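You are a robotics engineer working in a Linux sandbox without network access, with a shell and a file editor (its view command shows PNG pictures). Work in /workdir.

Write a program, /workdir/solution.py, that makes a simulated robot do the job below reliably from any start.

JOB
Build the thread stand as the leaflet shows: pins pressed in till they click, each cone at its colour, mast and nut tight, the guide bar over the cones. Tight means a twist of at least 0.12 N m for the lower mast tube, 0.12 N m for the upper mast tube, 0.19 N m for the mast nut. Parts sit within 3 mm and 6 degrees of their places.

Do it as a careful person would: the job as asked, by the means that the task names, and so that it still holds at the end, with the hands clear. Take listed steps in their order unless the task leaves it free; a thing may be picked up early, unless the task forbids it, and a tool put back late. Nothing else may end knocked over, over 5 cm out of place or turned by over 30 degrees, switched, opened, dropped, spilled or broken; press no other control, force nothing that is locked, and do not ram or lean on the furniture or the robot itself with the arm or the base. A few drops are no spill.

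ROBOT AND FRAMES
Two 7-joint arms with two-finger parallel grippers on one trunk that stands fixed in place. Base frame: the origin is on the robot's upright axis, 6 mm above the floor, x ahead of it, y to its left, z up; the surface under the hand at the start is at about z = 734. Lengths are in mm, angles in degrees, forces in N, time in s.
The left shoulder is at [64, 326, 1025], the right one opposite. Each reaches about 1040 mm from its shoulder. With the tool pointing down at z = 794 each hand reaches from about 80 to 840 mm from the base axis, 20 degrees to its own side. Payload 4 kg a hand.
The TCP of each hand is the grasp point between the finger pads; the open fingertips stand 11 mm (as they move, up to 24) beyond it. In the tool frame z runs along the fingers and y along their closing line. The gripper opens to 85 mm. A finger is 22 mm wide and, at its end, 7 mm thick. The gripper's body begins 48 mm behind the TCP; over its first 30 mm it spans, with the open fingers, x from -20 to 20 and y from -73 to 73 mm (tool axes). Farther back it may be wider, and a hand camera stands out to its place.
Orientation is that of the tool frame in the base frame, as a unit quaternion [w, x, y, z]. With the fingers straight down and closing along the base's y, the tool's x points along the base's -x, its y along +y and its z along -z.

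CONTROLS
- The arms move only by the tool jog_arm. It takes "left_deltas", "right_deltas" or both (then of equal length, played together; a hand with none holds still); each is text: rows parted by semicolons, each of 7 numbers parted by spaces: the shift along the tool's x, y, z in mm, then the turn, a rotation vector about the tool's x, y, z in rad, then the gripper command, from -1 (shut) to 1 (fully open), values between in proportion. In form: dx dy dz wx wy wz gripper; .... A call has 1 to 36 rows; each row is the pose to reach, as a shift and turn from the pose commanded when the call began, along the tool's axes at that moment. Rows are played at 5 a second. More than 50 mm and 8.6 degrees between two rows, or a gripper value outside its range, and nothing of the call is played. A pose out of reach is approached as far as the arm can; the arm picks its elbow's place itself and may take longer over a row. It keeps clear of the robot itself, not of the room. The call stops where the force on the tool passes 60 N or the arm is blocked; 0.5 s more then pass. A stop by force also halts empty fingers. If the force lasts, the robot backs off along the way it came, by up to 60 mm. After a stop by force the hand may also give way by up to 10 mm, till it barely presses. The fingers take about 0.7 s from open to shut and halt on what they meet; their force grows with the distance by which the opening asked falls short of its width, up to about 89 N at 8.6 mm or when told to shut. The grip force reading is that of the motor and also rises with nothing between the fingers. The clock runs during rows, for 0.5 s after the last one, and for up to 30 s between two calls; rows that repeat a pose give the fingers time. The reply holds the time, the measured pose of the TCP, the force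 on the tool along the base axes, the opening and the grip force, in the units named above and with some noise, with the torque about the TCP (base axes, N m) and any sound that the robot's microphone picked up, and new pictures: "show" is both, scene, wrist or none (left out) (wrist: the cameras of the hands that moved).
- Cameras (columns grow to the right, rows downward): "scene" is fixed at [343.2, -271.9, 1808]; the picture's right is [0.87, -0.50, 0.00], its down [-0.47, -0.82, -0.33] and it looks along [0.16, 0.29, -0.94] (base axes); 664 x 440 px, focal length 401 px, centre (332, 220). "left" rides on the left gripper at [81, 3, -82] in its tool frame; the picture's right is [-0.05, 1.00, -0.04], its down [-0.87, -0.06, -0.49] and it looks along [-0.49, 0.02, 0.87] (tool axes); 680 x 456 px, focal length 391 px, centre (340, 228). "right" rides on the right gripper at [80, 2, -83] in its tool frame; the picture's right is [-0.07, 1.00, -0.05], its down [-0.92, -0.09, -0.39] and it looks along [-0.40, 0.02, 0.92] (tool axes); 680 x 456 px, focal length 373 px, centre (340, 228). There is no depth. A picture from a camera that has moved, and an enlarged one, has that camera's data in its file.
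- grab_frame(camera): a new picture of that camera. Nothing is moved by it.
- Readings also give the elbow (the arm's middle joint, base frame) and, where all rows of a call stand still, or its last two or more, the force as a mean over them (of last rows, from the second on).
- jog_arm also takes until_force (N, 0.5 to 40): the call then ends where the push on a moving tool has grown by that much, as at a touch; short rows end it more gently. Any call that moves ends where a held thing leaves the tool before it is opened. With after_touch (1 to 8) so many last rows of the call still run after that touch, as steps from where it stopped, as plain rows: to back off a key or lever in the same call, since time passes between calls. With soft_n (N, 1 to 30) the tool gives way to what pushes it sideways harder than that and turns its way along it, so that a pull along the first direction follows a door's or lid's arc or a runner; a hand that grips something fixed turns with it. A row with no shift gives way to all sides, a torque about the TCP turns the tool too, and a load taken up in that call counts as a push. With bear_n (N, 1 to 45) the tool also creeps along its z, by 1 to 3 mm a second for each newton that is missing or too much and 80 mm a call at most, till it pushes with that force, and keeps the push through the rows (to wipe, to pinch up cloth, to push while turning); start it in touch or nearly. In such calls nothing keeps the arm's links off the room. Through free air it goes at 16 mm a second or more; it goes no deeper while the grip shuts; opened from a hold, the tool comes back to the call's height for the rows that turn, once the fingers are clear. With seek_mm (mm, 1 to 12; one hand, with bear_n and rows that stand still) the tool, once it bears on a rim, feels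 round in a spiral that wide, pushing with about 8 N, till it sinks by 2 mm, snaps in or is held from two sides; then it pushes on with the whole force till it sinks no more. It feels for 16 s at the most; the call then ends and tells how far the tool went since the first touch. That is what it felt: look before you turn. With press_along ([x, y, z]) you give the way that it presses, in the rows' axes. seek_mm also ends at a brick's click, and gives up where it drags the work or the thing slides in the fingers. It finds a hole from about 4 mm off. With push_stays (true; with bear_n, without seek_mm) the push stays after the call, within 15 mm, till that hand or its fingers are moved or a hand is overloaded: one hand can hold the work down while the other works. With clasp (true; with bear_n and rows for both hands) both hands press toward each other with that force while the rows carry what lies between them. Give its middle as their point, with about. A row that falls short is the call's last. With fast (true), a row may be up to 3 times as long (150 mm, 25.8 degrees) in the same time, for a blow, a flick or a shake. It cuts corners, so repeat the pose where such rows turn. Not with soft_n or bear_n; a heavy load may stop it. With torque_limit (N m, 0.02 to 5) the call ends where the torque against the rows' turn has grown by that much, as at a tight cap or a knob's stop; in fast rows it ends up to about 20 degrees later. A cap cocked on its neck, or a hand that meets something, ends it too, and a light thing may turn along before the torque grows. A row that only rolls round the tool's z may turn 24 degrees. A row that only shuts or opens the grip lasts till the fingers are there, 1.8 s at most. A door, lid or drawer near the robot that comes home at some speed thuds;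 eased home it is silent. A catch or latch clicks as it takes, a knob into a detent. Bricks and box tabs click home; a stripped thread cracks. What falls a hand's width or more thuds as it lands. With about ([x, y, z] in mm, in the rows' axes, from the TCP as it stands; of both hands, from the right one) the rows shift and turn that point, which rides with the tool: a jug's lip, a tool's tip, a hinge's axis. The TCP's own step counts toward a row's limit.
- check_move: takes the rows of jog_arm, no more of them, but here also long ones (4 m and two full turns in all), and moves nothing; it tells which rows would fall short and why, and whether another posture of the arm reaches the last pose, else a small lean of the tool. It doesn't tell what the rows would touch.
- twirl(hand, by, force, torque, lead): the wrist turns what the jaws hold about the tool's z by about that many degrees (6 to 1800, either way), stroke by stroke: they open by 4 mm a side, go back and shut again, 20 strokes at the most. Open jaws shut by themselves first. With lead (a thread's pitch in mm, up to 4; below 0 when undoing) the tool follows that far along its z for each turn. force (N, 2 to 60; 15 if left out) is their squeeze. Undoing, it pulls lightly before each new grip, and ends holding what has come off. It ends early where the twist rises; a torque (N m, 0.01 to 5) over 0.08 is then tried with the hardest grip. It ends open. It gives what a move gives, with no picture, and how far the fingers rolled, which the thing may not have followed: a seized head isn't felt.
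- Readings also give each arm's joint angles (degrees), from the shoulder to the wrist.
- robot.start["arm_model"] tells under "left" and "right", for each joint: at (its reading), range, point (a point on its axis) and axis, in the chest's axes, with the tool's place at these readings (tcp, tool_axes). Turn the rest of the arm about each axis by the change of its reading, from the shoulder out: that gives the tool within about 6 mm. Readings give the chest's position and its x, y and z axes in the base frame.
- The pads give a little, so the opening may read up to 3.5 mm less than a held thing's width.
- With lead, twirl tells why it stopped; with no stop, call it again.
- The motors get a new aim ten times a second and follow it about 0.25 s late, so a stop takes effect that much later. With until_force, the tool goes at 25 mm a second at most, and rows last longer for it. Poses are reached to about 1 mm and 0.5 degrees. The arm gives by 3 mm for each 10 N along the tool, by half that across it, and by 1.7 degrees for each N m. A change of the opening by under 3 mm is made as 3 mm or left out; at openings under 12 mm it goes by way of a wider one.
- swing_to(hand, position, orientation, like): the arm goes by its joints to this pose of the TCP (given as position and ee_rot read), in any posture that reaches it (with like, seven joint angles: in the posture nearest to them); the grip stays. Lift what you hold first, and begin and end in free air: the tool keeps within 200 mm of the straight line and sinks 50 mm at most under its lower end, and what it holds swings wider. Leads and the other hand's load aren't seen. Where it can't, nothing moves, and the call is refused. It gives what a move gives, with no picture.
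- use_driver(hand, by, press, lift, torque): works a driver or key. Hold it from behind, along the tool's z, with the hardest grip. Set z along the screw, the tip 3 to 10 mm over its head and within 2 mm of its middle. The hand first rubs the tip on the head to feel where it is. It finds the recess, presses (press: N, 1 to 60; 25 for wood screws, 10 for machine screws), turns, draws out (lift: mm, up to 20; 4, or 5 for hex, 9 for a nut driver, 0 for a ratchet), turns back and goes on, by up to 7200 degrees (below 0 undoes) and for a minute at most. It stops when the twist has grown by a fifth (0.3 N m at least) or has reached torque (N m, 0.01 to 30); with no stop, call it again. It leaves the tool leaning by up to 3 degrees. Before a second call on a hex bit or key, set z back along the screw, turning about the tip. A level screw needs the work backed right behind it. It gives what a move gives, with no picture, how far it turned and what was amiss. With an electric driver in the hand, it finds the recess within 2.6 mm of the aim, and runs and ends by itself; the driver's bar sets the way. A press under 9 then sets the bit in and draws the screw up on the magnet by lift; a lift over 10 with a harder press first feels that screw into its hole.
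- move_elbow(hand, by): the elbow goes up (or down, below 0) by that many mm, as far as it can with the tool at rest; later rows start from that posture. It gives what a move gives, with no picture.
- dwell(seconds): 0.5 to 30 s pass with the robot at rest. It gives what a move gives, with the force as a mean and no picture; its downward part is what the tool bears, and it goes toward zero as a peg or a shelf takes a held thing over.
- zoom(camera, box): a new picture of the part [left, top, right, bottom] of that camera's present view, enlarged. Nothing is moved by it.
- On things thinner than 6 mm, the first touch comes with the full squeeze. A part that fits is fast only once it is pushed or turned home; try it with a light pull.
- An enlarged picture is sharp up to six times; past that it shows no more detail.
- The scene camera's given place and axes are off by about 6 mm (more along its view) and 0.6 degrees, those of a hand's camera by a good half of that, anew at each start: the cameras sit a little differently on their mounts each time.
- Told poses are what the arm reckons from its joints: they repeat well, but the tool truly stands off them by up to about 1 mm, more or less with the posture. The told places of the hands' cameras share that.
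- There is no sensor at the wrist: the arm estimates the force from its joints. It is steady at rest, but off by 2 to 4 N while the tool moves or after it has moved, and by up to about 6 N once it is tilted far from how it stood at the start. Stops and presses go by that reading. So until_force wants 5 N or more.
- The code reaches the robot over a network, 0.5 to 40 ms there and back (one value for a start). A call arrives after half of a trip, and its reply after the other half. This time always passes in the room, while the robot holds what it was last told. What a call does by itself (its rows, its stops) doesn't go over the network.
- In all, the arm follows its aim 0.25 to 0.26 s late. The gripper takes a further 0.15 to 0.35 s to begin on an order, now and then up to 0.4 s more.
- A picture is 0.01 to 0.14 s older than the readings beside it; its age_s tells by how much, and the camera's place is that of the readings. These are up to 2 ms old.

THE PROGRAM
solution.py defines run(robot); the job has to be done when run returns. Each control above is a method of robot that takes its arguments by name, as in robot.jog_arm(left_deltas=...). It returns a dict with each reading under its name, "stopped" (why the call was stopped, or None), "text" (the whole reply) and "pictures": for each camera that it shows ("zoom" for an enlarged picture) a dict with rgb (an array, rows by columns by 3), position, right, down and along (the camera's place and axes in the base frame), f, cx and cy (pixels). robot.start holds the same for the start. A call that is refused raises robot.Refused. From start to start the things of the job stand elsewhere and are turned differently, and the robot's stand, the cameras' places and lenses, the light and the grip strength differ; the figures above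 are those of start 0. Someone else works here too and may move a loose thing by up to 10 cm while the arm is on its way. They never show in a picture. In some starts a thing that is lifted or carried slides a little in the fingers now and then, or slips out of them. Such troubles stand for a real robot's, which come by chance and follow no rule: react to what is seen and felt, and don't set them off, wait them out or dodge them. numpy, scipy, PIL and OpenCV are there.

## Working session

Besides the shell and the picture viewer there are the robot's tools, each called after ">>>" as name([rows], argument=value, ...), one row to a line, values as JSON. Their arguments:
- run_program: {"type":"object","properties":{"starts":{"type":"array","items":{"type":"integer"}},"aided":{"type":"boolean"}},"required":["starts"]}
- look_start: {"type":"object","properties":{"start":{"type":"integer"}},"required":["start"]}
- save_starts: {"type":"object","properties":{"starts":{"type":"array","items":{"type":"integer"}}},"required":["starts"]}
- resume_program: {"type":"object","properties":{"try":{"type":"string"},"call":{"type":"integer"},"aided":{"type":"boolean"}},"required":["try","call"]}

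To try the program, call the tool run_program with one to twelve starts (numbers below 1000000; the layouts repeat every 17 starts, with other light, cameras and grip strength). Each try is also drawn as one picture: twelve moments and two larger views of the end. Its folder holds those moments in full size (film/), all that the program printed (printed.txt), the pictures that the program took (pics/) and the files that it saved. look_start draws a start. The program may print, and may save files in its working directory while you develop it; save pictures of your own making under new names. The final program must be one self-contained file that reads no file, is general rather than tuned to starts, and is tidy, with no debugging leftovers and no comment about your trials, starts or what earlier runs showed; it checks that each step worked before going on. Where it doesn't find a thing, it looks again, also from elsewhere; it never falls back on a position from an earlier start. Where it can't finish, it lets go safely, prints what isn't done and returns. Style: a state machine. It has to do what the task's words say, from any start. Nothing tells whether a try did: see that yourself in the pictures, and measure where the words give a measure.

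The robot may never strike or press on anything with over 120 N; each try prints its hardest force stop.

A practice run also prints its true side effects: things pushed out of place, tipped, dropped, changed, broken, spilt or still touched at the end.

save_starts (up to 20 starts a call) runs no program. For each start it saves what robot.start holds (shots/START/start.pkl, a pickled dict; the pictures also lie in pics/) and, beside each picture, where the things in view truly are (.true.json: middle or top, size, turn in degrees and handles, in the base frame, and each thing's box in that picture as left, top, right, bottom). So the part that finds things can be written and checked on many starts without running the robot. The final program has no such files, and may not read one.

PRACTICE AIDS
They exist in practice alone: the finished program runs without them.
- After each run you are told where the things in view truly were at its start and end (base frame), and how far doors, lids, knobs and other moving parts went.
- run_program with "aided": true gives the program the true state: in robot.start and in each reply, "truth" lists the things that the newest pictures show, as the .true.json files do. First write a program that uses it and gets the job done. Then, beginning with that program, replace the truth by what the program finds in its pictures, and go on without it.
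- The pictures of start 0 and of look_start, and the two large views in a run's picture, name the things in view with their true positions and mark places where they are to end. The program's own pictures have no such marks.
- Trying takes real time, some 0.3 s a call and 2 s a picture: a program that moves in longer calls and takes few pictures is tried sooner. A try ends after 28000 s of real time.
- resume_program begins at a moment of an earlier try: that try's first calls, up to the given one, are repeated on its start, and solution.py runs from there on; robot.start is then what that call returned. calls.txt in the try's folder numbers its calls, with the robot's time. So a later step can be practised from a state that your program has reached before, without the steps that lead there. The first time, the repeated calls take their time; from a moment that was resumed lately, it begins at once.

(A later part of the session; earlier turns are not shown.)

```bash
cd /workdir && cat src/35_finding.py src/40_arm.py
```

```text
class Part:
    """A shape at a pose, and how well the pictures bear that out (0 to 1).

    Support counts all of its edges alike; the score stresses those across its length."""

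    def __init__(self, shape, pose):
        self.shape, self.pose, self.size = shape, pose, 1.0
        self.support = self.score = 0.0

    def nudge(self, change, axes):
        turned = self.pose.turned(turn(axes @ change[3:6]), self.middle)
        self.pose, self.size = turned.shifted(axes @ change[:3]), self.size + change[6]

    @property
    def middle(self):
        return self.pose.at(self.shape.middle)

    @property
    def skin(self):
        return self.pose.at(self.shape.skin)

    def hides(self, points, eye):
        if not isinstance(self.shape, Lathe):
            return np.zeros(len(points), bool)
        points, rays = self.pose.local(points), unit(eye - points) @ self.pose.R
        ends = np.sort(([0.1, self.shape.length - 0.1] - points[:, 2:]) / (rays[:, 2:] + 1e-9))
        nearest = -dot(points[:, :2], rays[:, :2]) / (dot(rays[:, :2], rays[:, :2]) + 1e-9)
        ways = np.clip(nearest, *ends.T)
        passed = points + ways[:, None] * rays
        return norm(passed[:, :2]) < self.shape.radius_at(passed[:, 2]) + 1.5

    def overlaps(self, other):
        a, b = (np.array([p.pose.at(spot) for _, spot in p.shape.spots]) for p in (self, other))
        girth = sum(np.median(p.shape.r) if isinstance(p.shape, Lathe) else 5 for p in (self, other))
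        return norm((a[:, None] - b)[..., :2]).min() < girth


class Misfit:
    """How far the edges in a picture lie from those of a part, in units of the reach."""

    def __init__(self, view, part, reach, screens=()):
        self.points, pixels, normals, lengths = view.trace(part, screens)
        mm = view.camera.local(self.points)[:, 2].clip(5) / view.f
        span = max(1.0, reach / np.median(mm))
        offsets, agree = view.probe(pixels, normals, span)
        self.table = np.c_[offsets / span, agree, lengths * view.shows(self.points)]
        pull = np.c_[normals, -dot(normals, pixels - view.centre) / view.f] @ view.camera.R.T
        self.pull = pull / (mm * span)[:, None]

    def effects(self, about, axes):
        """How its edges move with a shift, a turn in degrees, and a growth of the part."""
        arms = self.points - about
        twists = np.radians(np.cross(arms, self.pull))
        return np.c_[self.pull @ axes, twists @ axes, dot(arms, self.pull)]


def settle(table, effects, moved):
    """The step that best removes the misfit, and how well each edge then fits."""
    misses, agree, lengths = table.T
    step = np.zeros_like(moved)
    for _ in range(8):
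        weighted = effects.T * (agree * lengths / (1 + 3 * (misses - effects @ step) ** 2) ** 2)
        step = np.linalg.solve(weighted @ effects + np.eye(len(step)), weighted @ misses - moved)
    return step, agree * np.exp(-(misses - effects @ step) ** 2)


def fit(part, views, reaches, shift, twist=(0, 0, 0), growth=0.0, axes=np.eye(3), screens=()):
    """A copy of the part, moved till its edges lie on those in the pictures.

    It looks for edges within each of the reaches (mm) in turn. Shift and twist (along and
    about the axes) and growth tell how far off the part is likely to be."""
    part = Part(part.shape, part.pose)
    spread, moved = np.r_[shift, twist, growth], np.zeros(7)
    views = [view for view in views if view.sees(part)]
    for reach in reaches if views else ():
        misfits = [Misfit(view, part, reach, screens) for view in views]
        effects = np.vstack([m.effects(part.middle, axes) for m in misfits]) * spread
        table = np.vstack([m.table for m in misfits])
        step, support = settle(table, effects, moved)
        across = (unit(np.vstack([m.pull for m in misfits])) @ part.pose.R @ part.shape.long_way) ** 2
        lengths = table[:, 2:] * np.c_[np.ones_like(across), across]
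        shares = support @ lengths / (lengths.sum(0) + [30, 5])
        part.support, part.score = shares[0], np.sqrt(shares.prod())
        part.nudge(step * spread, axes)
        moved += step
    return part


def likeliest(parts):
    return max(parts, key=lambda part: part.score)


def refine_calibration(arms, views, parts):
    """Improves the errors of the cameras and the joints with the edges of parts that are found."""
    spread = np.r_[np.tile([1, 1, 2, 0.15, 0.15, 0.15, 0], 2), np.full(14, 0.06),
                   np.tile([2, 2, 2, 1, 1, 1, 0.005], len(parts))]
    moved = np.zeros_like(spread)
    for reach in (3, 2, 1.5, 1, 1):
        tables, effects = [], []
        for (k, part), view in itertools.product(enumerate(parts), views):
            if view.sees(part):
                misfit, side = Misfit(view, part, reach), arms.index(view.arm)
                block = np.zeros((len(misfit.points), 4 + len(parts), 7))
                block[:, side] = -misfit.effects(view.camera.p, view.camera.R)
                for joint, (point, axis) in enumerate(view.hinges):
                    block[:, 2 + side, joint] = -misfit.effects(point, np.eye(3))[:, 3:6] @ axis
                block[:, 4 + k] = misfit.effects(part.middle, np.eye(3))
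                tables.append(misfit.table)
                effects.append(block.reshape(len(block), -1) * spread)
        step, _ = settle(np.vstack(tables), np.vstack(effects), moved)
        moved += step
        changes = (step * spread).reshape(-1, 7)
        for side, arm in enumerate(arms):
            arm.lens_error += changes[side, :6]
            arm.joint_error += changes[2 + side]
        for part, change in zip(parts, changes[4:]):
            part.nudge(change, np.eye(3))
        for view in views:
            view.place_camera()


class Grid:
    """Square cells that cover a rectangle of the table."""

    def __init__(self, corner, far_corner, step=2.0):
        self.corner, self.step = np.array(corner, float), step
        self.shape = tuple(((far_corner - self.corner) / step).astype(int).tolist())

    def points(self, cells):
        return np.pad(self.corner + self.step * cells, ((0, 0), (0, 1)))

    def near(self, points, distance):
        """The cells that lie within a distance of any of the points."""
        cells = np.zeros(self.shape, np.uint8)
        for point in points:
            row, column = np.rint((point[:2] - self.corner) / self.step).astype(int).tolist()
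            cv2.circle(cells, (column, row), round(distance / self.step), 1, -1)
        return cells > 0

    def read(self, image, points):
        """An image's values at points; 0 outside of it."""
        cells = np.rint((points[..., :2] - self.corner) / self.step).astype(int)
        within = np.clip(cells, 0, np.subtract(self.shape, 1))
        return image[within[..., 0], within[..., 1]] * (within == cells).all(-1)


class Search:
    """Looks for shapes at every cell of a grid, in several pictures at once."""

    def __init__(self, views, grid):
        self.views, self.grid, self.shares = views, grid, {}

    def share(self, paint, level):
        """Which share of the pictures shows this paint at each cell of a level."""
        if (paint, level) not in self.shares:
            seen = sum(v.from_above(v.open, self.grid, level) for v in self.views)
            painted = sum(v.from_above(v.paints[paint], self.grid, level) for v in self.views)
            self.shares[paint, level] = painted / np.maximum(seen, 1.5, dtype=np.float32)
        return self.shares[paint, level]

    def match(self, shape, rest, places):
        """How well the pictures' edges follow a shape's, at places near each other."""
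        centre = places.mean(0)
        support, total = np.zeros((2, len(places)))
        for view in self.views:
            if not view.shows(rest.at(shape.middle) + places[::9]).any():
                continue
            points, _, normals, lengths = view.trace(Part(shape, rest.shifted(centre)))
            marks = np.searchsorted(np.cumsum(lengths), (np.arange(40) + 0.5) / 40 * lengths.sum())
            rays = (view.camera.local(points[marks]).astype(np.float32)
                    + ((places - centre) @ view.camera.R).astype(np.float32)[:, None])
            lens = np.c_[[view.f, 0, 0], [0, view.f, 0], [*view.centre, 1], np.zeros(3)]
            pixels = cv2.perspectiveTransform(rays, lens)
            grain = sample(view.grain, pixels).reshape(len(places), -1)
            support += grain @ doubled(normals[marks]).ravel().astype(np.float32) * lengths.sum() / 40
            total += sample(view.open, pixels).sum(1) * lengths.sum() / 40
        return support / (total + 0.4 * total.max() + 1)

    def polish(self, shape, pose):
        """The pose near the given one in which the shape matches best."""
        shifts = np.mgrid[-4.5:5:1.5, -4.5:5:1.5, -7.5:8:2.5].reshape(3, -1).T
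        dice, best = np.random.default_rng(0), -1
        for spread in (0, 0, *np.geomspace(9, 1, 50)):
            trial = pose.turned(turn(dice.normal(0, spread, 3)), pose.at(shape.middle))
            scores = self.match(shape, trial, shifts)
            if scores.max() > best:
                best, pose = scores.max(), trial.shifted(shifts[scores.argmax()])
        return pose

    def guesses(self, shape, rests, count, spots, allowed=None):
        """The likeliest poses of a shape that rests in one of the given ways."""
        best, choice = np.zeros(self.grid.shape), np.zeros(self.grid.shape, int)
        for index, rest in enumerate(rests):
            cells = None
            for paint, spot in spots or shape.spots:
                spot = rest.at(spot)
                share = self.share(paint, 4 * round(spot[2] / 4))
                if cells is None:
                    cells = np.argwhere(share > 0.45) - np.rint(spot[:2] / self.grid.step).astype(int)
                    cells = cells[((cells >= 0) & (cells < self.grid.shape)).all(1)]
                cells = cells[self.grid.read(share, self.grid.points(cells) + spot) > 0.45]
            if allowed is not None:
                cells = cells[allowed[tuple(cells.T)]]
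            tiles = cells // 40 @ [1, 1000]
            for tile in np.unique(tiles):
                near = cells[tiles == tile]
                scores = self.match(shape, rest, self.grid.points(near))
                better = scores > best[tuple(near.T)]
                best[tuple(near[better].T)], choice[tuple(near[better].T)] = scores[better], index
        peaks = np.argwhere((best == ndimage.maximum_filter(best, 9)) & (best > 0.08))
        peaks = peaks[np.argsort(-best[tuple(peaks.T)])[:40 * count if shape.slim else count]]
        poses = [rests[choice[tuple(cell)]].shifted(place)
                 for cell, place in zip(peaks, self.grid.points(peaks))]
        return sorted(poses, key=lambda pose: -self.distinct(shape, pose))[:count] if shape.slim else poses

    def distinct(self, shape, pose):
        """How much better a rod matches than it would farther along, as on a board's long rim."""
        here, *beyond = self.match(shape, pose, np.outer([0, -1, 1], pose.axis * shape.length))
        return here - max(0, *beyond) * (pose.tilt > 30)


# -------------------------------------------------------------------- arms

UPPER_ARM, FOREARM, WRIST, STRETCH = 420.8, 314.4, 309.6, 722.0
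OPEN, INWARD = 85.0, 0.22


class Setback(Exception):
    """A step did not work and has to be tried anew."""


def tool_axes(yaw, lean=(0, 0, 0)):
    """The tool pointing down, its camera toward yaw, then leant by a turn."""
    return turn(lean) @ turn(np.multiply.outer(yaw, UP)) @ np.diag([1.0, -1.0, -1.0])


class Arm:
    def __init__(self, robot, side):
        self.robot, self.side = robot, side
        self.sign = 1 if side == "left" else -1
        self.model = robot.start["arm_model"][side]
        self.chest = Pose(robot.start["chest position"], np.transpose(robot.start["chest axes"]))
        self.shoulder = self.chest.at([*self.model["point"][0][:2], 0])
        self.lens_error, self.joint_error, self.clicked = np.zeros(6), np.zeros(7), False
        self.read(robot.start)
        self.opening, self.load, self.watched = OPEN, None, None
        picture = robot.start["pictures"][side]
        self.lens = self.pose.inverse() * camera_pose(picture)
        self.focal, self.middle = picture["f"], np.array([picture["cx"], picture["cy"]])

    def read(self, reply):
        def reading(name):
            return np.array(reply[f"{self.side}_{name}"], float)

        R = Rotation.from_quat(np.roll(reading("ee_rot"), -1)).as_matrix()
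        self.told, self.elbow = Pose(reading("position"), R), reading("elbow")
        self.width, self.joints = float(reading("width")), reading("joint angles")
        self.clicked |= any(sound in str(reply.get("heard")) for sound in ("snap", "click"))
        self.hinges, link = [], self.chest
        for point, axis, angle in zip(self.model["point"], self.model["axis"],
                                      self.joints - self.model["at"]):
            self.hinges.append((link.at(point), link.R @ axis))
            link = link * Pose().turned(turn(angle * unit(axis)), np.array(point))
        self.pose = self.trued(self.told, self.hinges)
        return reply

    def trued(self, pose, hinges):
        """A pose that the arm has told, rid of the errors of its joints' readings."""
        for (point, axis), error in zip(hinges, self.joint_error):
            pose = pose.turned(turn(axis * error), point)
        return pose

    def posture(self, p, R):
        """Stretch of the arm, bend and roll of its wrist, with the elbow up."""
        span = p - WRIST * R[..., 2] - self.shoulder
        stretch = norm(span)
        cosine = (FOREARM**2 + stretch**2 - UPPER_ARM**2) / (2 * FOREARM * stretch)
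        rise = (np.arcsin(span[..., 2] / stretch) - np.arccos(np.clip(cosine, -1, 1)))[..., None]
        forearm = heading(azimuth(span)) * np.cos(rise) + UP * np.sin(rise)
        roll = np.degrees(np.arctan2(dot(forearm, R[..., 1]), dot(forearm, R[..., 0])))
        return stretch, angle_between(forearm, R[..., 2]), roll

    def strain(self, p, R):
        """0 for an easy pose of the tool, 1 at the limits of the joints."""
        stretch, bend, roll = self.posture(p, R)
        return np.max([(stretch - 660) / (STRETCH - 660), (320 - stretch) / 50, (bend - 98) / 16,
                       (30 - bend) / 18, (abs(roll) - 120) / 42, 0 * roll], axis=0)

    def course(self, stops, step=48.0, angle=8.2):
        """Poses, a row apart, that lead through the stops and ease into each."""
        def bearing(p, axis):
            return azimuth(p - WRIST * axis - self.shoulder)

        def coordinates(pose):
            lean = Rotation.from_matrix(swing(-UP, pose.axis)).as_rotvec(degrees=True)
            spin = azimuth(turn(-lean) @ pose.R[:, 0]) - bearing(pose.p, pose.axis)
            roll = self.posture(pose.p, pose.R)[2]
            if np.allclose(pose.R, self.pose.R, atol=0.15) and norm(pose.p - self.pose.p) < 350:
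                roll = -self.sign * self.joints[6]
            return np.r_[pose.p, lean, roll + wrap(spin - roll)]

        def pose_at(c):
            return Pose(c[:3], tool_axes(c[6] + bearing(c[:3], turn(c[3:6]) @ -UP), c[3:6]))

        poses = []
        for a, b in itertools.pairwise(map(coordinates, stops)):
            pieces = [p.inverse() * q for p, q in itertools.pairwise(map(pose_at, np.linspace(a, b, 11)))]
            rows = 10 * max(max(norm(piece.p) / step, piece.angle / angle) for piece in pieces)
            if rows > 1e-3:
                speeds = np.r_[0.6, np.ones(int(np.ceil(max(rows - 1.35, 0)))), 0.6, 0.15]
                poses += map(pose_at, a + np.outer(np.cumsum(speeds) / speeds.sum(), b - a))
        return poses + stops[-1:]

    def deltas(self, poses):
        rows, twist = [], np.zeros(3)
        for pose in poses:
            step = self.pose.inverse() * pose
            short = Rotation.from_matrix(step.R).as_rotvec()
            twist = min(short, short - 2 * np.pi * unit(short), key=lambda way: norm(way - twist))
            rows.append(" ".join(f"{v:.5f}" for v in (*step.p, *twist, 2 * self.opening / OPEN - 1)))
        return {f"{self.side}_deltas": ";".join(rows)}

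    def jog(self, poses, **options):
        return self.read(self.robot.jog_arm(**self.deltas(poses), **options))

    def move(self, *stops, step=48.0, brisk=False):
        poses = self.course([self.pose, *stops], step, 16.0 if brisk else 8.2)
        while poses:
            count = 1
            while count < min(36, len(poses)) and (self.pose.inverse() * poses[count]).angle < 160:
                count += 1
            stopped, end = self.jog(poses[:count], fast=brisk)["stopped"], poses[count - 1]
            if not stopped and 4 < norm(self.pose.p - end.p) < 40:
                stopped = self.jog(self.course([self.pose, end]))["stopped"]
            if stopped or norm(self.pose.p - end.p) > 10:
                raise Setback(f"the {self.side} arm {stopped or 'fell short'}")
            poses = poses[count:]

    def can_follow(self, poses):
        some = poses[::-(len(poses) // 36 + 1)][::-1]
        return "every row is in reach" in self.robot.check_move(**self.deltas(some))["text"]

    def lower(self, pose):
        """Goes down toward a pose till it touches something. Returns the reply."""
        reply = self.jog(self.course([self.pose, pose], 3.5)[:36], until_force=8)
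        if reply["stopped"] and "force" not in reply["stopped"]:
            raise Setback(f"the {self.side} arm {reply['stopped']}")
        return reply

    def bear(self, force, rows, inward=0.0, **options):
        """Presses down. Aiming inward offsets the outward thrust of an arm under load."""
        way = unit(-UP + inward * heading(azimuth(self.shoulder - self.pose.p))) @ self.pose.R
        reply = self.jog([self.pose] * rows, bear_n=force, press_along=way.tolist(), **options)
        if re.search("limit|left the tool", str(reply["stopped"])):
            raise Setback(f"the {self.side} arm {reply['stopped']}")
        return reply

    def grip(self, opening):
        self.opening = min(opening, OPEN)
        self.jog([self.pose])

    def twirl(self, twist):
        """Screws in what is between the fingers. Returns the twist that it has reached."""
        for _ in range(6):
            reply = self.read(self.robot.twirl(hand=self.side, by=1800, force=60, torque=twist, lead=1.25))
            LOG('twirl', twist, reply.get('fingers rolled'), reply.get('strokes'), reply['stopped'], self.pose.p)
            self.opening, why = self.width, reply["stopped"]
            if why:
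                slipped = re.search(r"at about ([\d.]+) N m", why)
                return float(slipped[1]) if slipped else twist * ("torque asked for" in why)
        return 0.0

    def unfold(self, pose):
        """Goes to a pose in free air by the joints, and ends with the elbow up."""
        _, bend, roll = self.posture(pose.p, pose.R)
        like = [-self.sign * azimuth(pose.p - WRIST * pose.axis - self.shoulder),
                25, 0, 75, 0, bend, -self.sign * roll]
        self.read(self.robot.swing_to(
            hand=self.side, position=pose.p.tolist(), like=[float(a) for a in like],
            orientation=np.roll(Rotation.from_matrix(pose.R).as_quat(), 1).tolist()))

    def viewpoint(self, target, yaw, slant, distance):
        """The tool's pose from which its camera looks at a point."""
        pitch = angle_between(self.lens.axis, UP)
        R = tool_axes(yaw, heading(yaw + 90.0) * (slant - pitch))
        return Pose(target - R @ self.lens.at(UP * distance), R)

    def snap(self, target=None, extent=None):
        """A picture of the hand's camera; with a target, enlarged to that many mm round it."""
        if target is not None:
            ray = (self.pose * self.lens).local(target)
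            half = self.middle * max(extent * self.focal / ray[2] / self.middle[1], 1 / 6)
            if half[0] < 0.85 * self.middle[0]:
                spot = np.clip(self.middle + self.focal * ray[:2] / ray[2], half, 2 * self.middle - half)
                box = np.r_[spot - half, spot + half].astype(int).tolist()
                return View(self, self.robot.zoom(camera=self.side, box=box)["pictures"]["zoom"])
        return View(self, self.robot.grab_frame(camera=self.side)["pictures"][self.side])
```

```bash
cd /workdir && cat src/50_bench.py
```

```text
# ------------------------------------------------------------------- bench

WORK_AREA = Grid((250, -850), (930, 750))
SURE, LIKELY = 0.42, 0.24


class Step:
    """A part to mount, and its seat in the base's frame.

    On its way down, the part meets what it goes onto at the height mouth over the seat, and
    rests at the height play till it is pressed home, or turned home with at least the twist."""

    def __init__(self, number, shape, seat, onto=None, play=0.0, twist=None):
        self.number, self.shape, self.seat = number, shape, Pose(seat)
        self.onto, self.play, self.twist = onto, play, twist
        self.mouth = onto.seat.p[2] + onto.shape.length - seat[2] if onto else 10.1
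        self.done, self.snug, self.tries = False, False, 0


class Kit:
    """The parts of the stand, and the leaflet's steps."""

    def __init__(self, size, colours):
        self.size, self.base, self.bar = size, Base(size), Bar(size)
        self.cones = [Lathe(f"{colour} cone", CONE, colour, size, (50, 70), (58, 73), (32, 55))
                      for colour in colours]
        shaft = (68, 94), (50, 80), (32, 62), (18, 48)
        self.upper = Lathe("upper mast tube", UPPER, "brass", size, *shaft)
        self.lower = Lathe("lower mast tube", LOWER, "steel", size, *shaft)
        self.holder = Lathe("cone holder", HOLDER, "black", size, (6.5, 17))
        self.pin = Lathe("pin", PIN, "steel", size, (14.5, 46), (44, 70), (54, 72), (30, 60))
        self.nut = Lathe("mast nut", NUT, "black", size, (3, 11.5))
        self.shapes = [*self.cones, self.upper, self.lower, self.holder, self.bar, self.pin, self.nut]
        holes, stud, up = self.base.holes, self.base.stud, UP * size
        pins = [Step(2, self.pin, hole - 10.1 * up, play=7) for hole in holes]
        lower = Step(3, self.lower, stud + 0.5 * up, play=5, twist=0.12)
        holders = [Step(4, self.holder, pin.seat.p + 13.1 * up, pin) for pin in pins]
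        cones = [Step(5, cone, pin.seat.p + 17 * up, pin) for cone, pin in zip(self.cones, pins)]
        upper = Step(6, self.upper, stud + 97.3 * up, lower, play=5, twist=0.12)
        bar = Step(7, self.bar, stud + 194 * up, upper)
        nut = Step(8, self.nut, stud + 211 * up, upper, play=8.5, twist=0.19)
        self.steps = [*pins, lower, *holders, *cones, upper, bar, nut]


class Bench:
    """What is known of the table and of the things on it."""

    def __init__(self):
        self.table, self.kit, self.base = 740.0, None, None
        self.loose, self.doubted = [], []
        self.leaflet = self.clutter = np.zeros((0, 3))
        self.bare = self.first_roughness = None

    def mounted(self, base=None):
        return [Part(step.shape, (base or self.base.pose) * step.seat)
                for step in self.kit.steps if step.done]

    def seat(self, step):
        return self.base.pose * step.seat

    def on_seat(self, part, step):
        """Whether a part has gone onto its place, even if it is not yet home."""
        error = self.seat(step).inverse() * part.pose
        return norm(error.p[:2]) < 3 and -3 < error.p[2] < step.play + 3 and error.tilt < 7

    def parts(self, without=None):
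        return [part for part in self.loose + self.mounted() if part is not without]

    def beside(self, part):
        return [other for other in self.parts() if not other.overlaps(part)]

    def due(self):
        """The steps that come next in the leaflet."""
        steps = [step for step in self.kit.steps if not step.done]
        return [step for step in steps if step.number == steps[0].number]

    def urgency(self, step, parts=None):
        """2 if a loose part for the step is on its seat, 1 if one is in the way near the base."""
        def near(part):
            return (abs(self.base.pose.local(part.skin)[:, :2]) < self.base.shape.half + 15).all(1).any()

        return max((2 if self.on_seat(part, step) else int(near(part))
                    for part in parts or self.loose if part.shape is step.shape), default=0)

    def missing(self, shape):
        wanted = sum(step.shape is shape for step in self.kit.steps)
        return wanted - sum(part.shape is shape for part in self.parts())

    def obstacles(self, without=None):
        """Points on everything, and under the guide bar, where a hand could not rise."""
        parts = [self.base, *self.parts(without)] if self.base else []
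        under = [part.skin - UP * depth for part in parts if isinstance(part.shape, Bar)
                 for depth in np.arange(30, part.middle[2] - self.table - 60, 30)]
        return np.vstack([self.leaflet, *under, *(part.skin for part in parts)])

    def map_table(self, views):
        """Notes where the table is bare, and where the boards have pegs, racks or rims."""
        search = Search(views, WORK_AREA)
        if self.first_roughness is None:
            self.first_roughness = self.roughness(search)
        cells = WORK_AREA.points(np.argwhere(np.ones(WORK_AREA.shape))).reshape(*WORK_AREA.shape, 3)
        under_base = (abs(self.base.pose.local(cells)[..., :2]) < self.base.shape.half + 19).all(2)
        plain = (search.share("plain", self.table + 3) > 0.5) | under_base
        patches, _ = ndimage.label(ndimage.binary_opening(plain, iterations=4))
        self.bare = ndimage.binary_closing(patches == np.median(patches[under_base]))
        rough = cells[(search.share("plain", self.table + 15) < 0.5) & ~self.bare]
        known = cKDTree(np.vstack([part.skin[:, :2] for part in [self.base, *self.parts()]]))
        self.clutter = rough[known.query(rough[:, :2])[0] > 5] + UP * (self.table + 21)

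    def roughness(self, search):
        return np.array([search.share("rough", self.table + height) for height in (5, 13, 21)])

    def changed(self, search):
        """The cells near which something has come to lie since the table was first seen."""
        now = self.roughness(search)
        news = ((now > 0.7) * (now - self.first_roughness)).clip(0).mean(0)
        return ndimage.maximum_filter(ndimage.gaussian_filter(news, 1.5), 31) > 0.25

    def rests(self, shape, manner):
        """The poses in which a shape may stand, lean or lie."""
        levels = table, board, higher = self.table + np.array([0, 1.1, 2.2]) * BOARD_HEIGHT
        if shape is self.kit.bar:
            level = {"stands": board + 1, "leans": table, "lies": higher}[manner]
            return [shape.rest(2, way, level) for way in range(0, 360, 3)]
        squat = shape.length < 2 * shape.radius
        if manner == "stands":
            return [shape.rest(0, 0, level) for level in levels]
        if manner == "leans":
            stances = [(20, table)] if shape.radius > 12 else []
        else:
            stances = [(shape.lying_tilt, level) for level in levels]
            stances += [(shape.lying_tilt + propped, table) for propped in (-16, 12)]
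        ways = range(0, 360, 20 if squat else 8)
        return ([shape.rest(tilt, way, level) for tilt, level in stances for way in ways]
                + [shape.rest(180, 0, level) for level in levels if squat])

    def check_parts(self, views, parts):
        """Forgets those of the loose parts that the pictures don't show where they were."""
        for part in parts:
            seen = fit(part, views, (3, 2, 1, 1), (1, 1, 1), (1, 1, 1), screens=self.parts(part))
            self.loose.remove(part)
            self.accept([seen], 0.7 * part.score)

    def find_parts(self, views, around=None, anywhere=False):
        """Looks for the parts that are missing: on their seats, standing, leaning or lying."""
        kit, search, candidates = self.kit, Search(views, WORK_AREA), []
        lost = {step.shape for step in self.due() if step.tries and self.missing(step.shape)}
        for step, shape in itertools.product(self.due(), lost):
            for height in np.arange(step.play / 2, min(step.mouth, 24), 5):
                part = Part(shape, self.seat(step).shifted(UP * height))
                candidates.append(fit(part, views, (3, 2, 1, 1), (1, 1, 3), (2, 2, 4), screens=self.beside(part)))
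        self.accept(candidates, SURE)
        area = ~WORK_AREA.near(self.leaflet[self.leaflet[:, 2] > self.table + 25], 9)
        if around is not None:
            area &= WORK_AREA.near([around], 190)
        changed = anywhere or self.changed(search)
        for manner, shape in itertools.product(("stands", "leans", "lies"), kit.shapes):
            if not self.missing(shape):
                continue
            allowed = area & ~WORK_AREA.near([part.middle for part in self.parts()], 10)
            cap = [("pale", UP * 81 * kit.size)] * (manner == "lies" and shape in kit.cones)
            poses = search.guesses(shape, self.rests(shape, manner), self.missing(shape) + 4,
                                   shape.spots + cap, allowed & (manner == "stands" or changed))
            if manner == "lies" and shape is not kit.bar:
                poses += [pose.turned(turn(180 * pose.R[:, 0]), pose.at(shape.middle)) for pose in poses]
            if manner != "stands":
                poses = [search.polish(shape, pose) for pose in poses]
            candidates += [fit(Part(shape, pose), views, (2, 3, 2, 1.5, 1, 1), (2, 2, 2), (2, 2, 2),
                               screens=self.parts()) for pose in poses]
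            LOG(manner, shape.name, [(c.middle.round().tolist(), round(c.pose.tilt), round(float(c.score), 2)) for c in sorted(candidates,key=lambda c:-c.score) if c.shape is shape][:3]) if poses and not anywhere else 0
            faint = shape in (kit.pin, kit.lower) and anywhere
            self.accept([part for part in candidates if part.shape is shape], LIKELY if faint else SURE)
        self.accept(candidates, LIKELY)

    def accept(self, candidates, score):
        """Takes the best candidates for the missing parts. Faint ones have to lie by themselves."""
        for part in sorted(candidates, key=lambda part: -part.score):
            others = [other for other in self.mounted() if other.shape is part.shape and part.pose.tilt < 20]
            taken = self.loose + (self.mounted() + self.doubted if part.score < 0.3 else others)
            if self.missing(part.shape) and part.score > score and not any(map(part.overlaps, taken)):
                if part.pose.tilt < 3 and part.shape is not self.kit.bar:
                    part.pose = Pose(part.middle - part.shape.middle)
                self.loose.append(part)

    def find_base(self, views):
        """Looks for the base plate. The first time, it tells the kit's size and order of colours."""
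        search, shape = Search(views, WORK_AREA), self.kit.base if self.kit else Base(1)
        levels = self.table + (np.zeros(1) if self.kit else np.arange(-24, 25, 8))
        rests = [shape.rest(0, way, level) for level in levels for way in range(0, 360, 2)]
        for label, colour in itertools.product(shape.labels[[0, 3]], ("red", "blue", "green")):
            for pose in search.guesses(shape, rests, 2, [(colour, label)] + shape.spots):
                base = fit(Part(shape, pose), views, (8, 5, 3, 2, 1, 1), (6, 6, 6), (0, 0, 2),
                           0 if self.kit else 0.03, screens=self.mounted(pose) if self.kit else ())
                if base.score > 0.5:
                    self.kit = self.kit or Kit(base.size, read_labels(views, base))
                    self.base, base.shape, base.size = base, self.kit.base, 1.0
                    self.table = base.pose.p[2] - BASE_HEIGHT * self.kit.size
                    return
        raise Setback("the base is not found")


def read_labels(views, base):
    """The colours of the base's labels, in the order of its holes."""
    labels = base.pose.at(base.shape.labels * base.size)
    votes = {colour: sum(sample(view.paints[colour], view.project(labels)[None])[0] for view in views)
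             for colour in COLOURS}
    return max(itertools.permutations(COLOURS),
               key=lambda order: sum(int(votes[colour][k]) for k, colour in enumerate(order)))


def find_leaflet(points, table):
    """Points all over the leaflet, a card folded like a tent, from the features printed on it."""
    points = points[(abs(points - [800, 0, table + 190]) < [500, 800, 160]).all(1)]
    if len(points) < 30:
        raise Setback("the leaflet is not found")
    a, b, c = points[np.random.default_rng(0).integers(len(points), size=(3, 200))]
    normals = np.cross(b - a, c - a)
    near = abs(dot(points - a[:, None], unit(normals)[:, None])) < 4
    points = points[near[np.argmax(near.sum(1) * (norm(normals) > 1))]]
    normal = np.linalg.svd(points - points.mean(0), full_matrices=False)[2][2]
    along = unit(np.cross(UP, normal))
    face = Pose(points.mean(0), np.c_[along, np.cross(normal, along), normal])
    low, high = np.sort(face.local(points), 0)[[2, -3]]
    front = face.at(sheet((low + high) / 2, *((high - low)[:2] / 2 + 40), 12))
    ridge, back = front[np.argmax(front[:, 2])], np.cross(UP, along)
    return np.vstack([front, front - 2 * np.outer((front - ridge) @ back, back)])
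```

```bash
cd /workdir && cat src/60_planning.py
```

```text
# ---------------------------------------------------------------- planning

CRUISE, HOVER, LEEWAY = 150.0, 18.0, 11.0
MOST_LEAN, WATCH_YAW = 63.0, 110.0

# A way to take a part: the tool's pose, and the part's width between the fingers.
# In a rough grasp the part may turn as the fingers shut.
Grasp = collections.namedtuple("Grasp", "cost arm part pose width rough")


def gaps(points, boxes):
    """How near the points come to each of the boxes, up to 40 mm."""
    points = points[((points > boxes.min((0, 1)) - 40) & (points < boxes.max((0, 1)) + 40)).all(1)]
    outside = np.maximum(boxes[:, :1] - points, points - boxes[:, 1:]).clip(0)
    return np.sqrt(dot(outside, outside).min(1, initial=1600))


def cheapest(options):
    return min(options, key=lambda option: option[0], default=None)


class Planner:
    """Chooses poses and ways for the hands that are within reach and clear of things."""

    def __init__(self, bench, arms):
        self.bench, self.arms, self.failed = bench, arms, []

    def raised(self, pose, load=None, height=CRUISE):
        """The pose, lifted till the hand and its load are that high over the table."""
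        points = np.vstack([*corners(hand_boxes(40)), *([load.skin] if load else [])])
        return pose.shifted(UP * max(0, self.bench.table + height - pose.at(points)[:, 2].min()))

    @staticmethod
    def above(pose, load):
        """The pose, lifted till the open fingers are well over the part that they were round."""
        tips = pose.at(corners(hand_boxes(40)[:2]))[..., 2].min()
        return pose.shifted(UP * (pose.at(load.skin)[:, 2].max() + 28 - tips))

    def cost(self, arm, pose, width, load, obstacles, start):
        """How awkward it is to take up or put down a load at this pose; inf if it can't be."""
        if arm.strain(pose.p, pose.R) > 1:
            return np.inf
        boxes = hand_boxes(width + LEEWAY)
        body = pose.at(corners(boxes[8:]))
        floor = self.bench.table + np.where(WORK_AREA.read(self.bench.bare, body), 8, 30)
        stops = [pose, self.above(pose, load), self.raised(pose, load)]
        strain = arm.strain(np.array([stop.p for stop in stops]), pose.R).max()
        if strain > 1 or (body[..., 2] < floor).any():
            return np.inf
        room = gaps(pose.local(obstacles), boxes)
        if room.min() < 1.5:
            return np.inf
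        failures = sum(int(abs(pose.R[:, 1] @ bad.R[:, 1]) > 0.85) + int(pose.R[:, 0] @ bad.R[:, 0] > 0.85)
                       for bad in self.failed if norm(bad.p - pose.p) < 25)
        roll = abs(arm.posture(pose.p, pose.R)[2] - arm.posture(start.p, start.R)[2])
        return 2 * strain**2 + 4 * np.sum((1 - room / 10).clip(0) ** 3) + 1.5 * failures + roll / 1500

    @staticmethod
    def holds(part, tilts=None):
        """Poses of the tool at a part's grips, each with its width, its stretch and a rank."""
        shape, standing = part.shape, part.pose.tilt < 30
        tilts = tilts or (range(-45, 46, 9) if standing else range(-180, 180, 10))
        for rank, grip in enumerate(shape.grips[:2] if standing and shape.slim else shape.grips):
            stretch = part.pose.at(np.linspace(grip.low, grip.high, 20))
            tilt, yaw = np.array(list(itertools.product(tilts, grip.yaws)), float).T
            yaw += azimuth(part.pose.R[2]) * isinstance(shape, Lathe)
            for R in tool_axes(yaw, heading(yaw + 90) * tilt[:, None]):
                pad = grip.low + UP * (11 * abs(R[2, 0]) + 10 * max(0, -R[2, 2]))
                pose = Pose(pad - R[:, 2] * (fingertip(grip.width) - 10), R)
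                yield part.pose * pose, grip.width, stretch, rank * (6 if standing and shape.slim else 1)

    @staticmethod
    def rough_holds(part):
        """The like for taking a part from any side, only to bring it out into the open."""
        skin = part.skin - part.middle
        for yaw, tilt, aside in itertools.product(range(0, 360, 10), range(-45, 46, 15), (0, -6, 6)):
            R = tool_axes(yaw, heading(yaw + 90.0) * tilt)
            across = skin @ R[:, 1]
            width = np.ptp(across)
            if width < OPEN - 6:
                offset = R @ [aside, across.min() + width / 2, 6 - fingertip(width)]
                yield Pose(part.middle + offset, R), width, part.middle[None], width / 8

    def grasps(self, part, tilts=None, rough=False):
        """The ways to take a part, with the tool tilted against the part's axis."""
        skin, options = part.skin, []
        obstacles, clutter = (points[norm(points - part.middle) < far] for points, far in
                              ((self.bench.obstacles(part), 330), (self.bench.clutter, 90)))
        for pose, width, stretch, rank in self.rough_holds(part) if rough else self.holds(part, tilts):
            if abs(pose.R[2, 1]) > 0.3 or -pose.axis[2] < np.cos(np.radians(MOST_LEAN)):
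                continue
            boxes, tip = hand_boxes(width + LEEWAY), fingertip(width)
            lack = skin[:, 2].min() + 1.5 - pose.at(corners(hand_boxes(width)[:2]))[..., 2].min()
            pose = pose.shifted(UP * max(0, lack))
            x, _, z = pose.local(stretch).T
            bite = np.minimum(tip - z, 11 - abs(x)).max()
            if bite < 1 or gaps(pose.local(skin), boxes).min() < 1:
                continue
            x, y, z = pose.local(clutter).T
            snags = np.sum((abs(x) < 13) & (abs(abs(y) - boxes[0, 0, 1] - 3) < 8) & (z < tip))
            risk = (((180 - pose.tilt) / 35) ** 2 + 4 * abs(pose.R[2, 1]) + 1 / bite + 0.1 * rank
                    + 1.5 * snags / (snags + 10))
            load = Part(part.shape, pose.inverse() * part.pose)
            for arm in self.arms:
                crossing = np.clip(arm.sign * (self.bench.base.middle - part.middle)[1] / 300, 0, 2)
                cost = self.cost(arm, pose, width, load, obstacles, arm.pose)
                if cost < np.inf:
                    cost += risk + crossing + 0.3 * (arm.watched is not None)
                    options.append(Grasp(cost, arm, part, pose, width, rough))
        return options

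    def placing(self, arm, load, width, goal, obstacles, start):
        """The best pose of the tool to hold its load at the goal, with its cost, or None."""
        shape, kit, table, options = load.shape, self.bench.kit, self.bench.table, []
        staged = goal.at(shape.skin)[:, 2].min() < table + 1
        screwed = shape in (kit.lower, kit.upper, kit.nut) and not staged
        slack = staged * (shape.slack if goal.tilt < 1 else min(shape.slack, 10))
        fingers = corners(hand_boxes(width)[:8])
        for yaw, ease in itertools.product(shape.turns, {0, slack / 2, slack}):
            pose = goal * Pose(R=turn(UP * yaw)) * load.pose.inverse()
            lean = 180 - pose.tilt - ease
            if not 0 <= lean < (30 if screwed and shape is kit.nut else MOST_LEAN):
                continue
            if ease:
                pose = pose.turned(turn(unit(np.cross(UP, pose.axis)) * ease), goal.p)
                pose = pose.shifted(UP * (table - pose.at(load.skin)[:, 2].min()))
            if pose.at(fingers)[..., 2].min() > table - 3:
                hidden = (shape is kit.nut) * abs(pose.R[:, 1] @ heading(-WATCH_YAW * arm.sign))
                cost = (self.cost(arm, pose, width, load, obstacles, start) + (lean / 45) ** 2
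                        + ease / 40 + 0.9 * (screwed and lean > 3) + 0.3 * hidden)
                options += [(cost, pose)] if cost < np.inf else []
        return cheapest(options)

    def transfer(self, grasps, goal):
        """The grasp that is best for bringing a part to the goal, or None."""
        best, placings = None, {}
        for grasp in sorted(grasps, key=lambda grasp: grasp.cost):
            if best and grasp.cost > best.cost:
                break
            load = Part(grasp.part.shape, grasp.pose.inverse() * grasp.part.pose)
            hold = (grasp.arm, *np.r_[load.pose.p, load.middle, 20 * load.pose.axis].round())
            if hold not in placings:
                placings[hold] = self.placing(grasp.arm, load, grasp.width, goal,
                                              self.bench.obstacles(grasp.part), grasp.pose)
            if placings[hold] and (not best or grasp.cost + placings[hold][0] < best.cost):
                best = grasp._replace(cost=grasp.cost + placings[hold][0])
        return best

    def stages(self, part, tilt):
        """The part put down with that tilt at bare spots of the table, the handiest first."""
        shape, table = part.shape, self.bench.table
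        ways = range(0, 360, 30 if isinstance(shape, Bar) else 60 if 5 < tilt < 175 else 360)
        rests = [shape.rest(tilt, way, table) for way in ways]
        room = ndimage.distance_transform_edt(self.bench.bare) * WORK_AREA.step
        others = cKDTree(self.bench.obstacles(part)[:, :2])
        places = WORK_AREA.points(np.argwhere(room[::8, ::8] > 15) * 8)
        free = np.minimum(WORK_AREA.read(room, places), others.query(places[:, :2])[0]).clip(0, 70)
        costs = (norm((places - part.middle)[:, :2]) + 1.5 * norm((places - [520, 0, 0]) * [1, 0.7, 0])
                 - 4 * free)
        used = {rest: [] for rest in rests}
        for place, rest in itertools.product(places[np.argsort(costs)], rests):
            stage = Part(shape, rest.shifted(place))
            if (all(norm(place - other) > 90 for other in used[rest])
                    and WORK_AREA.read(room, stage.skin).min() > 8
                    and others.query(stage.skin[::5, :2])[0].min() > 20):
                used[rest].append(place)
                yield stage

    def way_round(self, part, seat):
        """A grasp and a place to put a part down, from where it can be taken better."""
        def options(grasps, tilt):
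            for stage in itertools.islice(self.stages(part, tilt), 60 if tilt else 10):
                grasp = onward = self.transfer(grasps, stage.pose)
                if grasp and tilt < 150:
                    upright = shape.rest(0, 0, self.bench.table).shifted(stage.middle * [1, 1, 0])
                    onward = self.transfer(self.grasps(stage), upright if tilt > 30 and shape.slack else seat)
                if onward:
                    yield grasp.cost + onward.cost, grasp, stage.pose

        shape = part.shape
        tilts = [shape.lying_tilt]
        if isinstance(shape, Lathe) and (shape.slack or part.pose.tilt < 5):
            tilts.insert(0, 0)
        for tilt, rough in [(tilt, False) for tilt in tilts] + [(part.pose.tilt, True)]:
            option = cheapest(itertools.islice(options(self.grasps(part, rough=rough), tilt), 4))
            if option:
                return option[1:]
        return None, None

    def clear(self, arm, pose, obstacles, margin):
        """Whether the hand and its load keep that far from everything."""
        room = gaps(pose.local(obstacles), hand_boxes(max(arm.opening, arm.width))).min()
        if arm.load:
            skin = arm.load.shape.skin
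            box = np.array([[skin.min(0), skin.max(0)]])
            room = min(room, gaps((pose * arm.load.pose).local(obstacles), box)[0])
        return room > margin

    def routes(self, arm, goal):
        """Stops that lead up, across and down to the goal; the lowest way first."""
        def climb(pose, height):
            top = self.raised(pose, arm.load, height)
            span = top.p - WRIST * top.axis - arm.shoulder
            excess = span[2] - np.sqrt(max(STRETCH**2 - span[:2] @ span[:2], 0))
            if excess <= 0 or top.p[2] < pose.p[2] + 1:
                return [top]
            inward = norm(span[:2]) - np.sqrt(STRETCH**2 - span[2] ** 2)
            return [top.shifted(-UP * min(excess, top.p[2] - pose.p[2])),
                    top.shifted(-inward * heading(azimuth(span)))]

        obstacles = self.bench.obstacles()
        for height in np.arange(CRUISE, 360, 40):
            up, down = climb(arm.pose, height), climb(goal, height)[::-1]
            across = [up[-1], *arm.course([up[-1], down[0]], 25, 12)]
            if all(self.clear(arm, pose, obstacles, 15) for pose in across):
                yield [*up, *down, goal]

    def viewpoints(self, arm, target, yaw, slant, distance):
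        """Poses near the wanted one from which the camera looks at the target."""
        obstacles = self.bench.obstacles()
        for farther, aside, flatter in itertools.product(
                (0, 70, 140, 220, 320), (0, -15, 15, -30, 30, -50, 50), (0, -7, 7, -15)):
            pose = arm.viewpoint(target, yaw + aside * arm.sign, slant + flatter, distance + farther)
            if (arm.strain(pose.p, pose.R) < 0.9 and arm.posture(pose.p, pose.R)[0] > 380
                    and self.raised(pose, arm.load).p[2] == pose.p[2]
                    and self.clear(arm, pose, obstacles, 30)):
                yield pose

    def apart(self, arm, pose, other, way):
        """Whether an arm at a pose leaves room for the other one on its way."""
        def bones(arm, pose):
            hand = pose.at([(0, 0, 0), (80, 0, -90), (0, 0, -100), (0, 0, -200), (0, 0, -WRIST)])
            return np.vstack([hand, np.linspace(hand[-1], arm.shoulder + UP * 450, 8)[1:4]])

        passed = np.vstack([bones(other, stop) for stop in way])
        return norm(bones(arm, pose)[:, None] - passed).min() > 215

    def shortfall(self, base):
        """By how much the arms fail to get a hand upright over the mast, with the base here."""
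        wrist = (base * self.bench.kit.steps[-1].seat).p + UP * (75 + WRIST)
        return min(norm(wrist - arm.shoulder) for arm in self.arms) - STRETCH

    def drag(self):
        """The shortest pull on the base's stud that brings it within reach over bare table."""
        base, options = self.bench.base, []
        for way in heading(np.arange(90.0, 271.0, 10.0)):
            pose = base.pose
            for length in range(5, 200, 5):
                stud = pose.at(base.shape.stud)
                lever = stud - pose.p
                trail = np.degrees(np.cross(lever, 5 * way)[2] / (85**2 + lever @ lever))
                pose = pose.turned(turn(UP * trail), stud).shifted(5 * way)
                if not WORK_AREA.read(self.bench.bare, pose.at(base.shape.skin)).all():
                    break
                options.append((length + 5 * max(0, self.shortfall(pose) + 12), length * way))
        return cheapest(options)
```

```bash
cd /workdir && sed -n 1,260p src/70_builder.py
```

```text
# ----------------------------------------------------------- state machine

MOST_STATES, MOST_TRIES, MOST_SETBACKS, MOST_SURVEYS = 500, 8, 25, 5


class Builder:
    """Builds the stand. Each state is a method that returns the next state."""

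    def __init__(self, robot):
        self.robot = robot
        self.arms = [Arm(robot, side) for side in ("left", "right")]
        self.bench = Bench()
        self.planner = Planner(self.bench, self.arms)
        self.step = self.grasp = self.stage = self.place = self.placed = self.spot = None
        self.fast = False
        self.setbacks = self.surveys = self.fumbles = self.drags = self.swivels = 0

    def run(self):
        state = self.begin
        for _ in range(MOST_STATES):
            if state == self.finish or self.setbacks > MOST_SETBACKS:
                break
            try:
                LOG('>', state.__name__)
                state = state()
            except (Setback, self.robot.Refused) as setback:
                print(f"Setback: {setback}")
                self.setbacks += 1
                state = self.recover
        self.finish()

    # Moving and looking

    def other(self, arm):
        return self.arms[arm is self.arms[0]]

    def post_watcher(self, watcher, way=()):
        """Puts an arm out of the other arm's way; if it can be, where it looks at the stand."""
        planner, worker = self.planner, self.other(watcher)
        way = [worker.pose, *way]
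        stand = self.bench.base.middle + UP * 130 if self.bench.base else np.array([650, 0, 850])
        watcher.opening = 0 if watcher.load else OPEN
        for aside in (0, 200, 400, 600):
            target = stand + aside * heading(WATCH_YAW * watcher.sign)
            if (watcher.watched is not None and norm(watcher.watched - target) < 40
                    and planner.apart(watcher, watcher.pose, worker, way)):
                return
            for pose in planner.viewpoints(watcher, target, WATCH_YAW * watcher.sign, 63, 500):
                if planner.apart(watcher, pose, worker, way):
                    stops = next(planner.routes(watcher, pose), None)
                    if stops and watcher.can_follow(watcher.course([watcher.pose, *stops])):
                        watcher.move(*stops, brisk=not watcher.load)
                        watcher.watched = target
                        return
        raise Setback(f"the {watcher.side} arm can't make way")

    def go(self, arm, goal, then=None):
        """Moves a hand to a goal, provided that it can go on to the pose then."""
        arm.watched = None
        self.planner.failed.append(then or goal)
        for stops in itertools.islice(self.planner.routes(arm, goal), 2):
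            way = arm.course([arm.pose, *stops, then or goal])
            self.post_watcher(self.other(arm), way)
            if arm.can_follow(way):
                self.planner.failed.pop()
                return arm.move(*stops, brisk=not (arm.load or then))
        raise Setback(f"the {arm.side} arm finds no way")

    def look_from(self, arm, sights):
        """Pictures for those of the sights (target, yaw, slant, distance) that the arm gets to."""
        views = []
        arm.opening = 0 if arm.load else OPEN
        for sight in sights:
            for pose in itertools.islice(self.planner.viewpoints(arm, *sight), 0, 9, 4):
                with contextlib.suppress(Setback):
                    self.go(arm, pose)
                    views.append(arm.snap())
                    break
        return views

    def look_at_seat(self, part):
        """Looks with both hands at a part near its seat. Returns the pictures and the seat."""
        bench, step, arm = self.bench, self.step, self.arm
        self.post_watcher(self.other(arm))
        near = arm.snap()
        far = self.other(arm).snap((part.middle + bench.seat(step).p) / 2, 90)
        far.blank(arm.pose, hand_boxes(arm.width))
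        screens = [part, *bench.parts()]
        base = fit(bench.base, [near], (6, 4, 2, 1, 1), (2, 2, 0), (0, 0, 2), screens=screens)
        if base.score > SURE:
            bench.base = base
        seat, support = bench.seat(step), bench.base
        if step.onto:
            support = Part(step.onto.shape, bench.seat(step.onto))
            screens = [other for other in screens if norm(other.pose.p - support.pose.p) > 1]
            seen = fit(support, [near], (2, 1, 0.7), (0.5, 0.5, 0), screens=screens)
            if seen.score > LIKELY:
                seat, support = seat.shifted(seen.middle - support.middle), seen
            LOG('support', seen.score, seen.pose.p-bench.seat(step.onto).p)
        anchor = max((fit(thing, [far], (4, 2, 1, 0.7), (2, 2, 2), screens=screens)
                      for thing in (support, bench.base)), key=lambda thing: min(thing.score, 0.3))
        LOG('base', base.score, base.pose.p, 'anchor', anchor.shape.name, anchor.score, anchor.middle-(support if anchor.shape is support.shape else bench.base).middle)
        if anchor.score > LIKELY:
            known = support if anchor.shape is support.shape else bench.base
            far.camera = far.camera.shifted(known.middle - anchor.middle)
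        elif base.score < SURE:
            SHOW([near, far], [part, support, bench.base])
            bench.base.score = 0
            raise Setback("the base is not where it was")
        return [near, far], seat

    def missed(self, how):
        """Notes a grasp that has failed. A part that was only faintly seen is doubted."""
        bench, part = self.bench, self.grasp.part
        self.planner.failed.append(self.grasp.pose)
        if part.score < 0.3:
            bench.loose.remove(part)
            bench.doubted.append(part)
        return Setback(f"the {part.shape.name} {how}")

    # States

    def begin(self):
        """Brings each arm to its own side, with its elbow up."""
        for arm in self.arms[::-1]:
            pose = arm.viewpoint(*self.tour(arm)[0])
            if arm.joints[1] < 0:
                arm.unfold(pose)
            else:
                arm.move(pose, brisk=True)
        return self.survey

    def tour(self, arm):
        """Sights that cover an arm's side of the table; they differ from survey to survey."""
        sights = [(np.array([830, 0, 830]), yaw * arm.sign, 55, 560) for yaw in (145, 122)]
        row = (500, 280, 60) if arm.sign > 0 else (-580, -320, -60)
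        for k, spin in enumerate((130, 0, -130)):
            for y in row[::(-1) ** k]:
                target = np.array([570, y, 745]) + 50 * bool(self.surveys) * heading(130.0 * self.surveys)
                sights.append((target, azimuth(target - arm.shoulder) + spin * arm.sign, 25, 370))
        return sights

    def survey(self):
        """Looks over the whole table for the base and the parts."""
        bench = self.bench
        views = [view for arm in self.arms for view in self.look_from(arm, self.tour(arm))]
        self.surveys += 1
        if not bench.base:
            bench.leaflet = find_leaflet(calibrate(self.arms, views), bench.table)
        bench.find_base(views)
        untouched = not bench.mounted()
        if untouched:
            refine_calibration(self.arms, views, [bench.base])
        bench.loose = []
        bench.find_parts(views, anywhere=not self.step or self.surveys == MOST_SURVEYS)
        if untouched:
            refine_calibration(self.arms, views, [bench.base, *bench.loose])
            bench.check_parts(views, list(bench.loose))
        bench.map_table(views)
        LOG('size', bench.kit.size, 'table', bench.table, bench.base.pose.p, bench.base.pose.tilt, len(views), [(p.shape.name, p.middle.round().tolist(), round(float(p.score),2), round(p.pose.tilt)) for p in bench.loose])
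        return self.survey if self.surveys < 2 and any(map(bench.missing, bench.kit.shapes)) else self.choose

    def choose(self):
        """Picks the leaflet's next step, a part for it, and the way to take that part."""
        bench, planner = self.bench, self.planner
        if not bench.due():
            return self.finish
        if planner.shortfall(bench.base.pose) > -4 and self.drags < 3 and not bench.mounted():
            return self.fetch_base
        self.step = step = max(bench.due(), key=lambda step: (
            bench.urgency(step), norm(bench.seat(step).p - self.arms[step.number % 2].shoulder)))
        step.tries += 1
        parts = [part for part in bench.loose if part.shape is step.shape]
        if step.tries > MOST_TRIES or not parts:
            return self.survey if not parts and self.surveys < MOST_SURVEYS else self.finish
        parts = [part for part in parts if bench.urgency(step, [part]) == bench.urgency(step)]
        self.stage, self.fumbles = None, 0
        if bench.on_seat(parts[0], step):
            self.grasp = cheapest(planner.grasps(parts[0], [0]) or planner.grasps(parts[0]))
        else:
            self.grasp = planner.transfer(sum(map(planner.grasps, parts), []), bench.seat(step))
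            if not self.grasp:
                self.grasp, self.stage = planner.way_round(parts[0], bench.seat(step))
        if not self.grasp:
            self.spot = parts[0].middle
            raise Setback(f"no hand can take the {step.shape.name} to its place")
        LOG('PLAN', step.shape.name, self.grasp.arm.side, self.grasp.cost, self.grasp.pose.p, 'lean', 180-self.grasp.pose.tilt, 'urg', bench.urgency(step), 'rough' if self.grasp.rough else '', self.stage and self.stage.p)
        self.arm, self.spot = self.grasp.arm, self.grasp.part.middle
        return self.approach

    def fetch_base(self):
        """Draws the base nearer by its stud, so that a hand can turn the nut on the mast."""
        bench = self.bench
        self.drags += 1
        grasp, pull = cheapest(self.planner.grasps(bench.base)), self.planner.drag()
        if not (grasp and pull):
            raise Setback("the base can't be drawn nearer")
        self.arm = arm = grasp.arm
        arm.opening = 50
        self.go(arm, grasp.pose.shifted(UP * 60), grasp.pose)
        stud = bench.base.pose.at(bench.kit.base.stud)
        self.sight_base(bench.base.pose)
        pose = grasp.pose.shifted(bench.base.pose.at(bench.kit.base.stud) - stud)
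        arm.grip(grasp.width + LEEWAY)
        arm.move(pose.shifted(UP * 15))
        arm.lower(pose)
        arm.grip(0)
        bench.base.score = 0
        if abs(arm.width - grasp.width) > 3:
            raise Setback("the base's stud is not between the fingers")
        start = arm.pose
        arm.jog(arm.course([start, start.shifted(pull[1])], 6), until_force=30)
        moved = bench.base.pose.shifted((arm.pose.p - start.p) * [1, 1, 0])
        LOG('drag', pull, moved.p)
        arm.grip(50)
        arm.move(arm.pose.shifted(UP * 90))
        self.sight_base(moved)
        return self.choose

    def sight_base(self, pose):
        """Finds the base under the hand, turned about its stud by whatever angle."""
        shape, views = self.bench.kit.base, [self.arm.snap()]
        base = likeliest(fit(Part(shape, pose.turned(turn(UP * angle), pose.at(shape.stud))), views,
                             (6, 4, 2, 1, 1), (3, 3, 0), (0, 0, 3)) for angle in range(-25, 26, 5))
        SHOW(views, [base])
        if base.score < SURE:
            self.bench.base.score = 0
            raise Setback("the base is not where it was")
        self.bench.base = base

    def approach(self):
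        """Brings the hand over the part, and looks whether that is still there."""
        _, arm, part, pose, width, _ = self.grasp
        load = Part(part.shape, pose.inverse() * part.pose)
        arm.opening = min(width + LEEWAY, OPEN)
        self.go(arm, self.planner.above(pose, load), pose)
        view = arm.snap(part.middle, 35 + norm(part.skin - part.middle).max())
        seen = fit(part, [view], (3, 2, 1, 0.7, 0.7), (2, 2, 0.05), (0.02, 0.02, 1),
                   screens=self.bench.beside(part))
        LOG('seen', seen.support, seen.score, part.score, seen.middle-part.middle); SHOW([view], [seen])
        if seen.support < LIKELY or norm(seen.middle - part.middle) > 4:
            raise self.missed("is not where it was")
        self.grasp, part.pose = self.grasp._replace(pose=seen.pose * load.pose.inverse()), seen.pose
        return self.take

    def take(self):
        """Lowers the fingers round the part, for a low one down to its ground, and shuts them."""
        _, arm, part, pose, width, rough = self.grasp
        low = pose.at(corners(hand_boxes(arm.width)))[..., 2].min() < part.skin[:, 2].min() + 2
        arm.lower(pose.shifted(-UP * 2 * low))
        if norm(arm.pose.p - pose.p + UP * low) > 2.5 + low:
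            raise self.missed("has no room for the fingers beside it")
        hold = arm.pose.inverse() * part.pose
        LOG('down', low, arm.pose.p - pose.p) if low else 0
        arm.grip(0)
        LOG('width', arm.width, width, hold.p)
        if arm.width < 4 or not rough and abs(arm.width - width) > 2.5 + 0.1 * width:
            raise self.missed("is not between the fingers")
```

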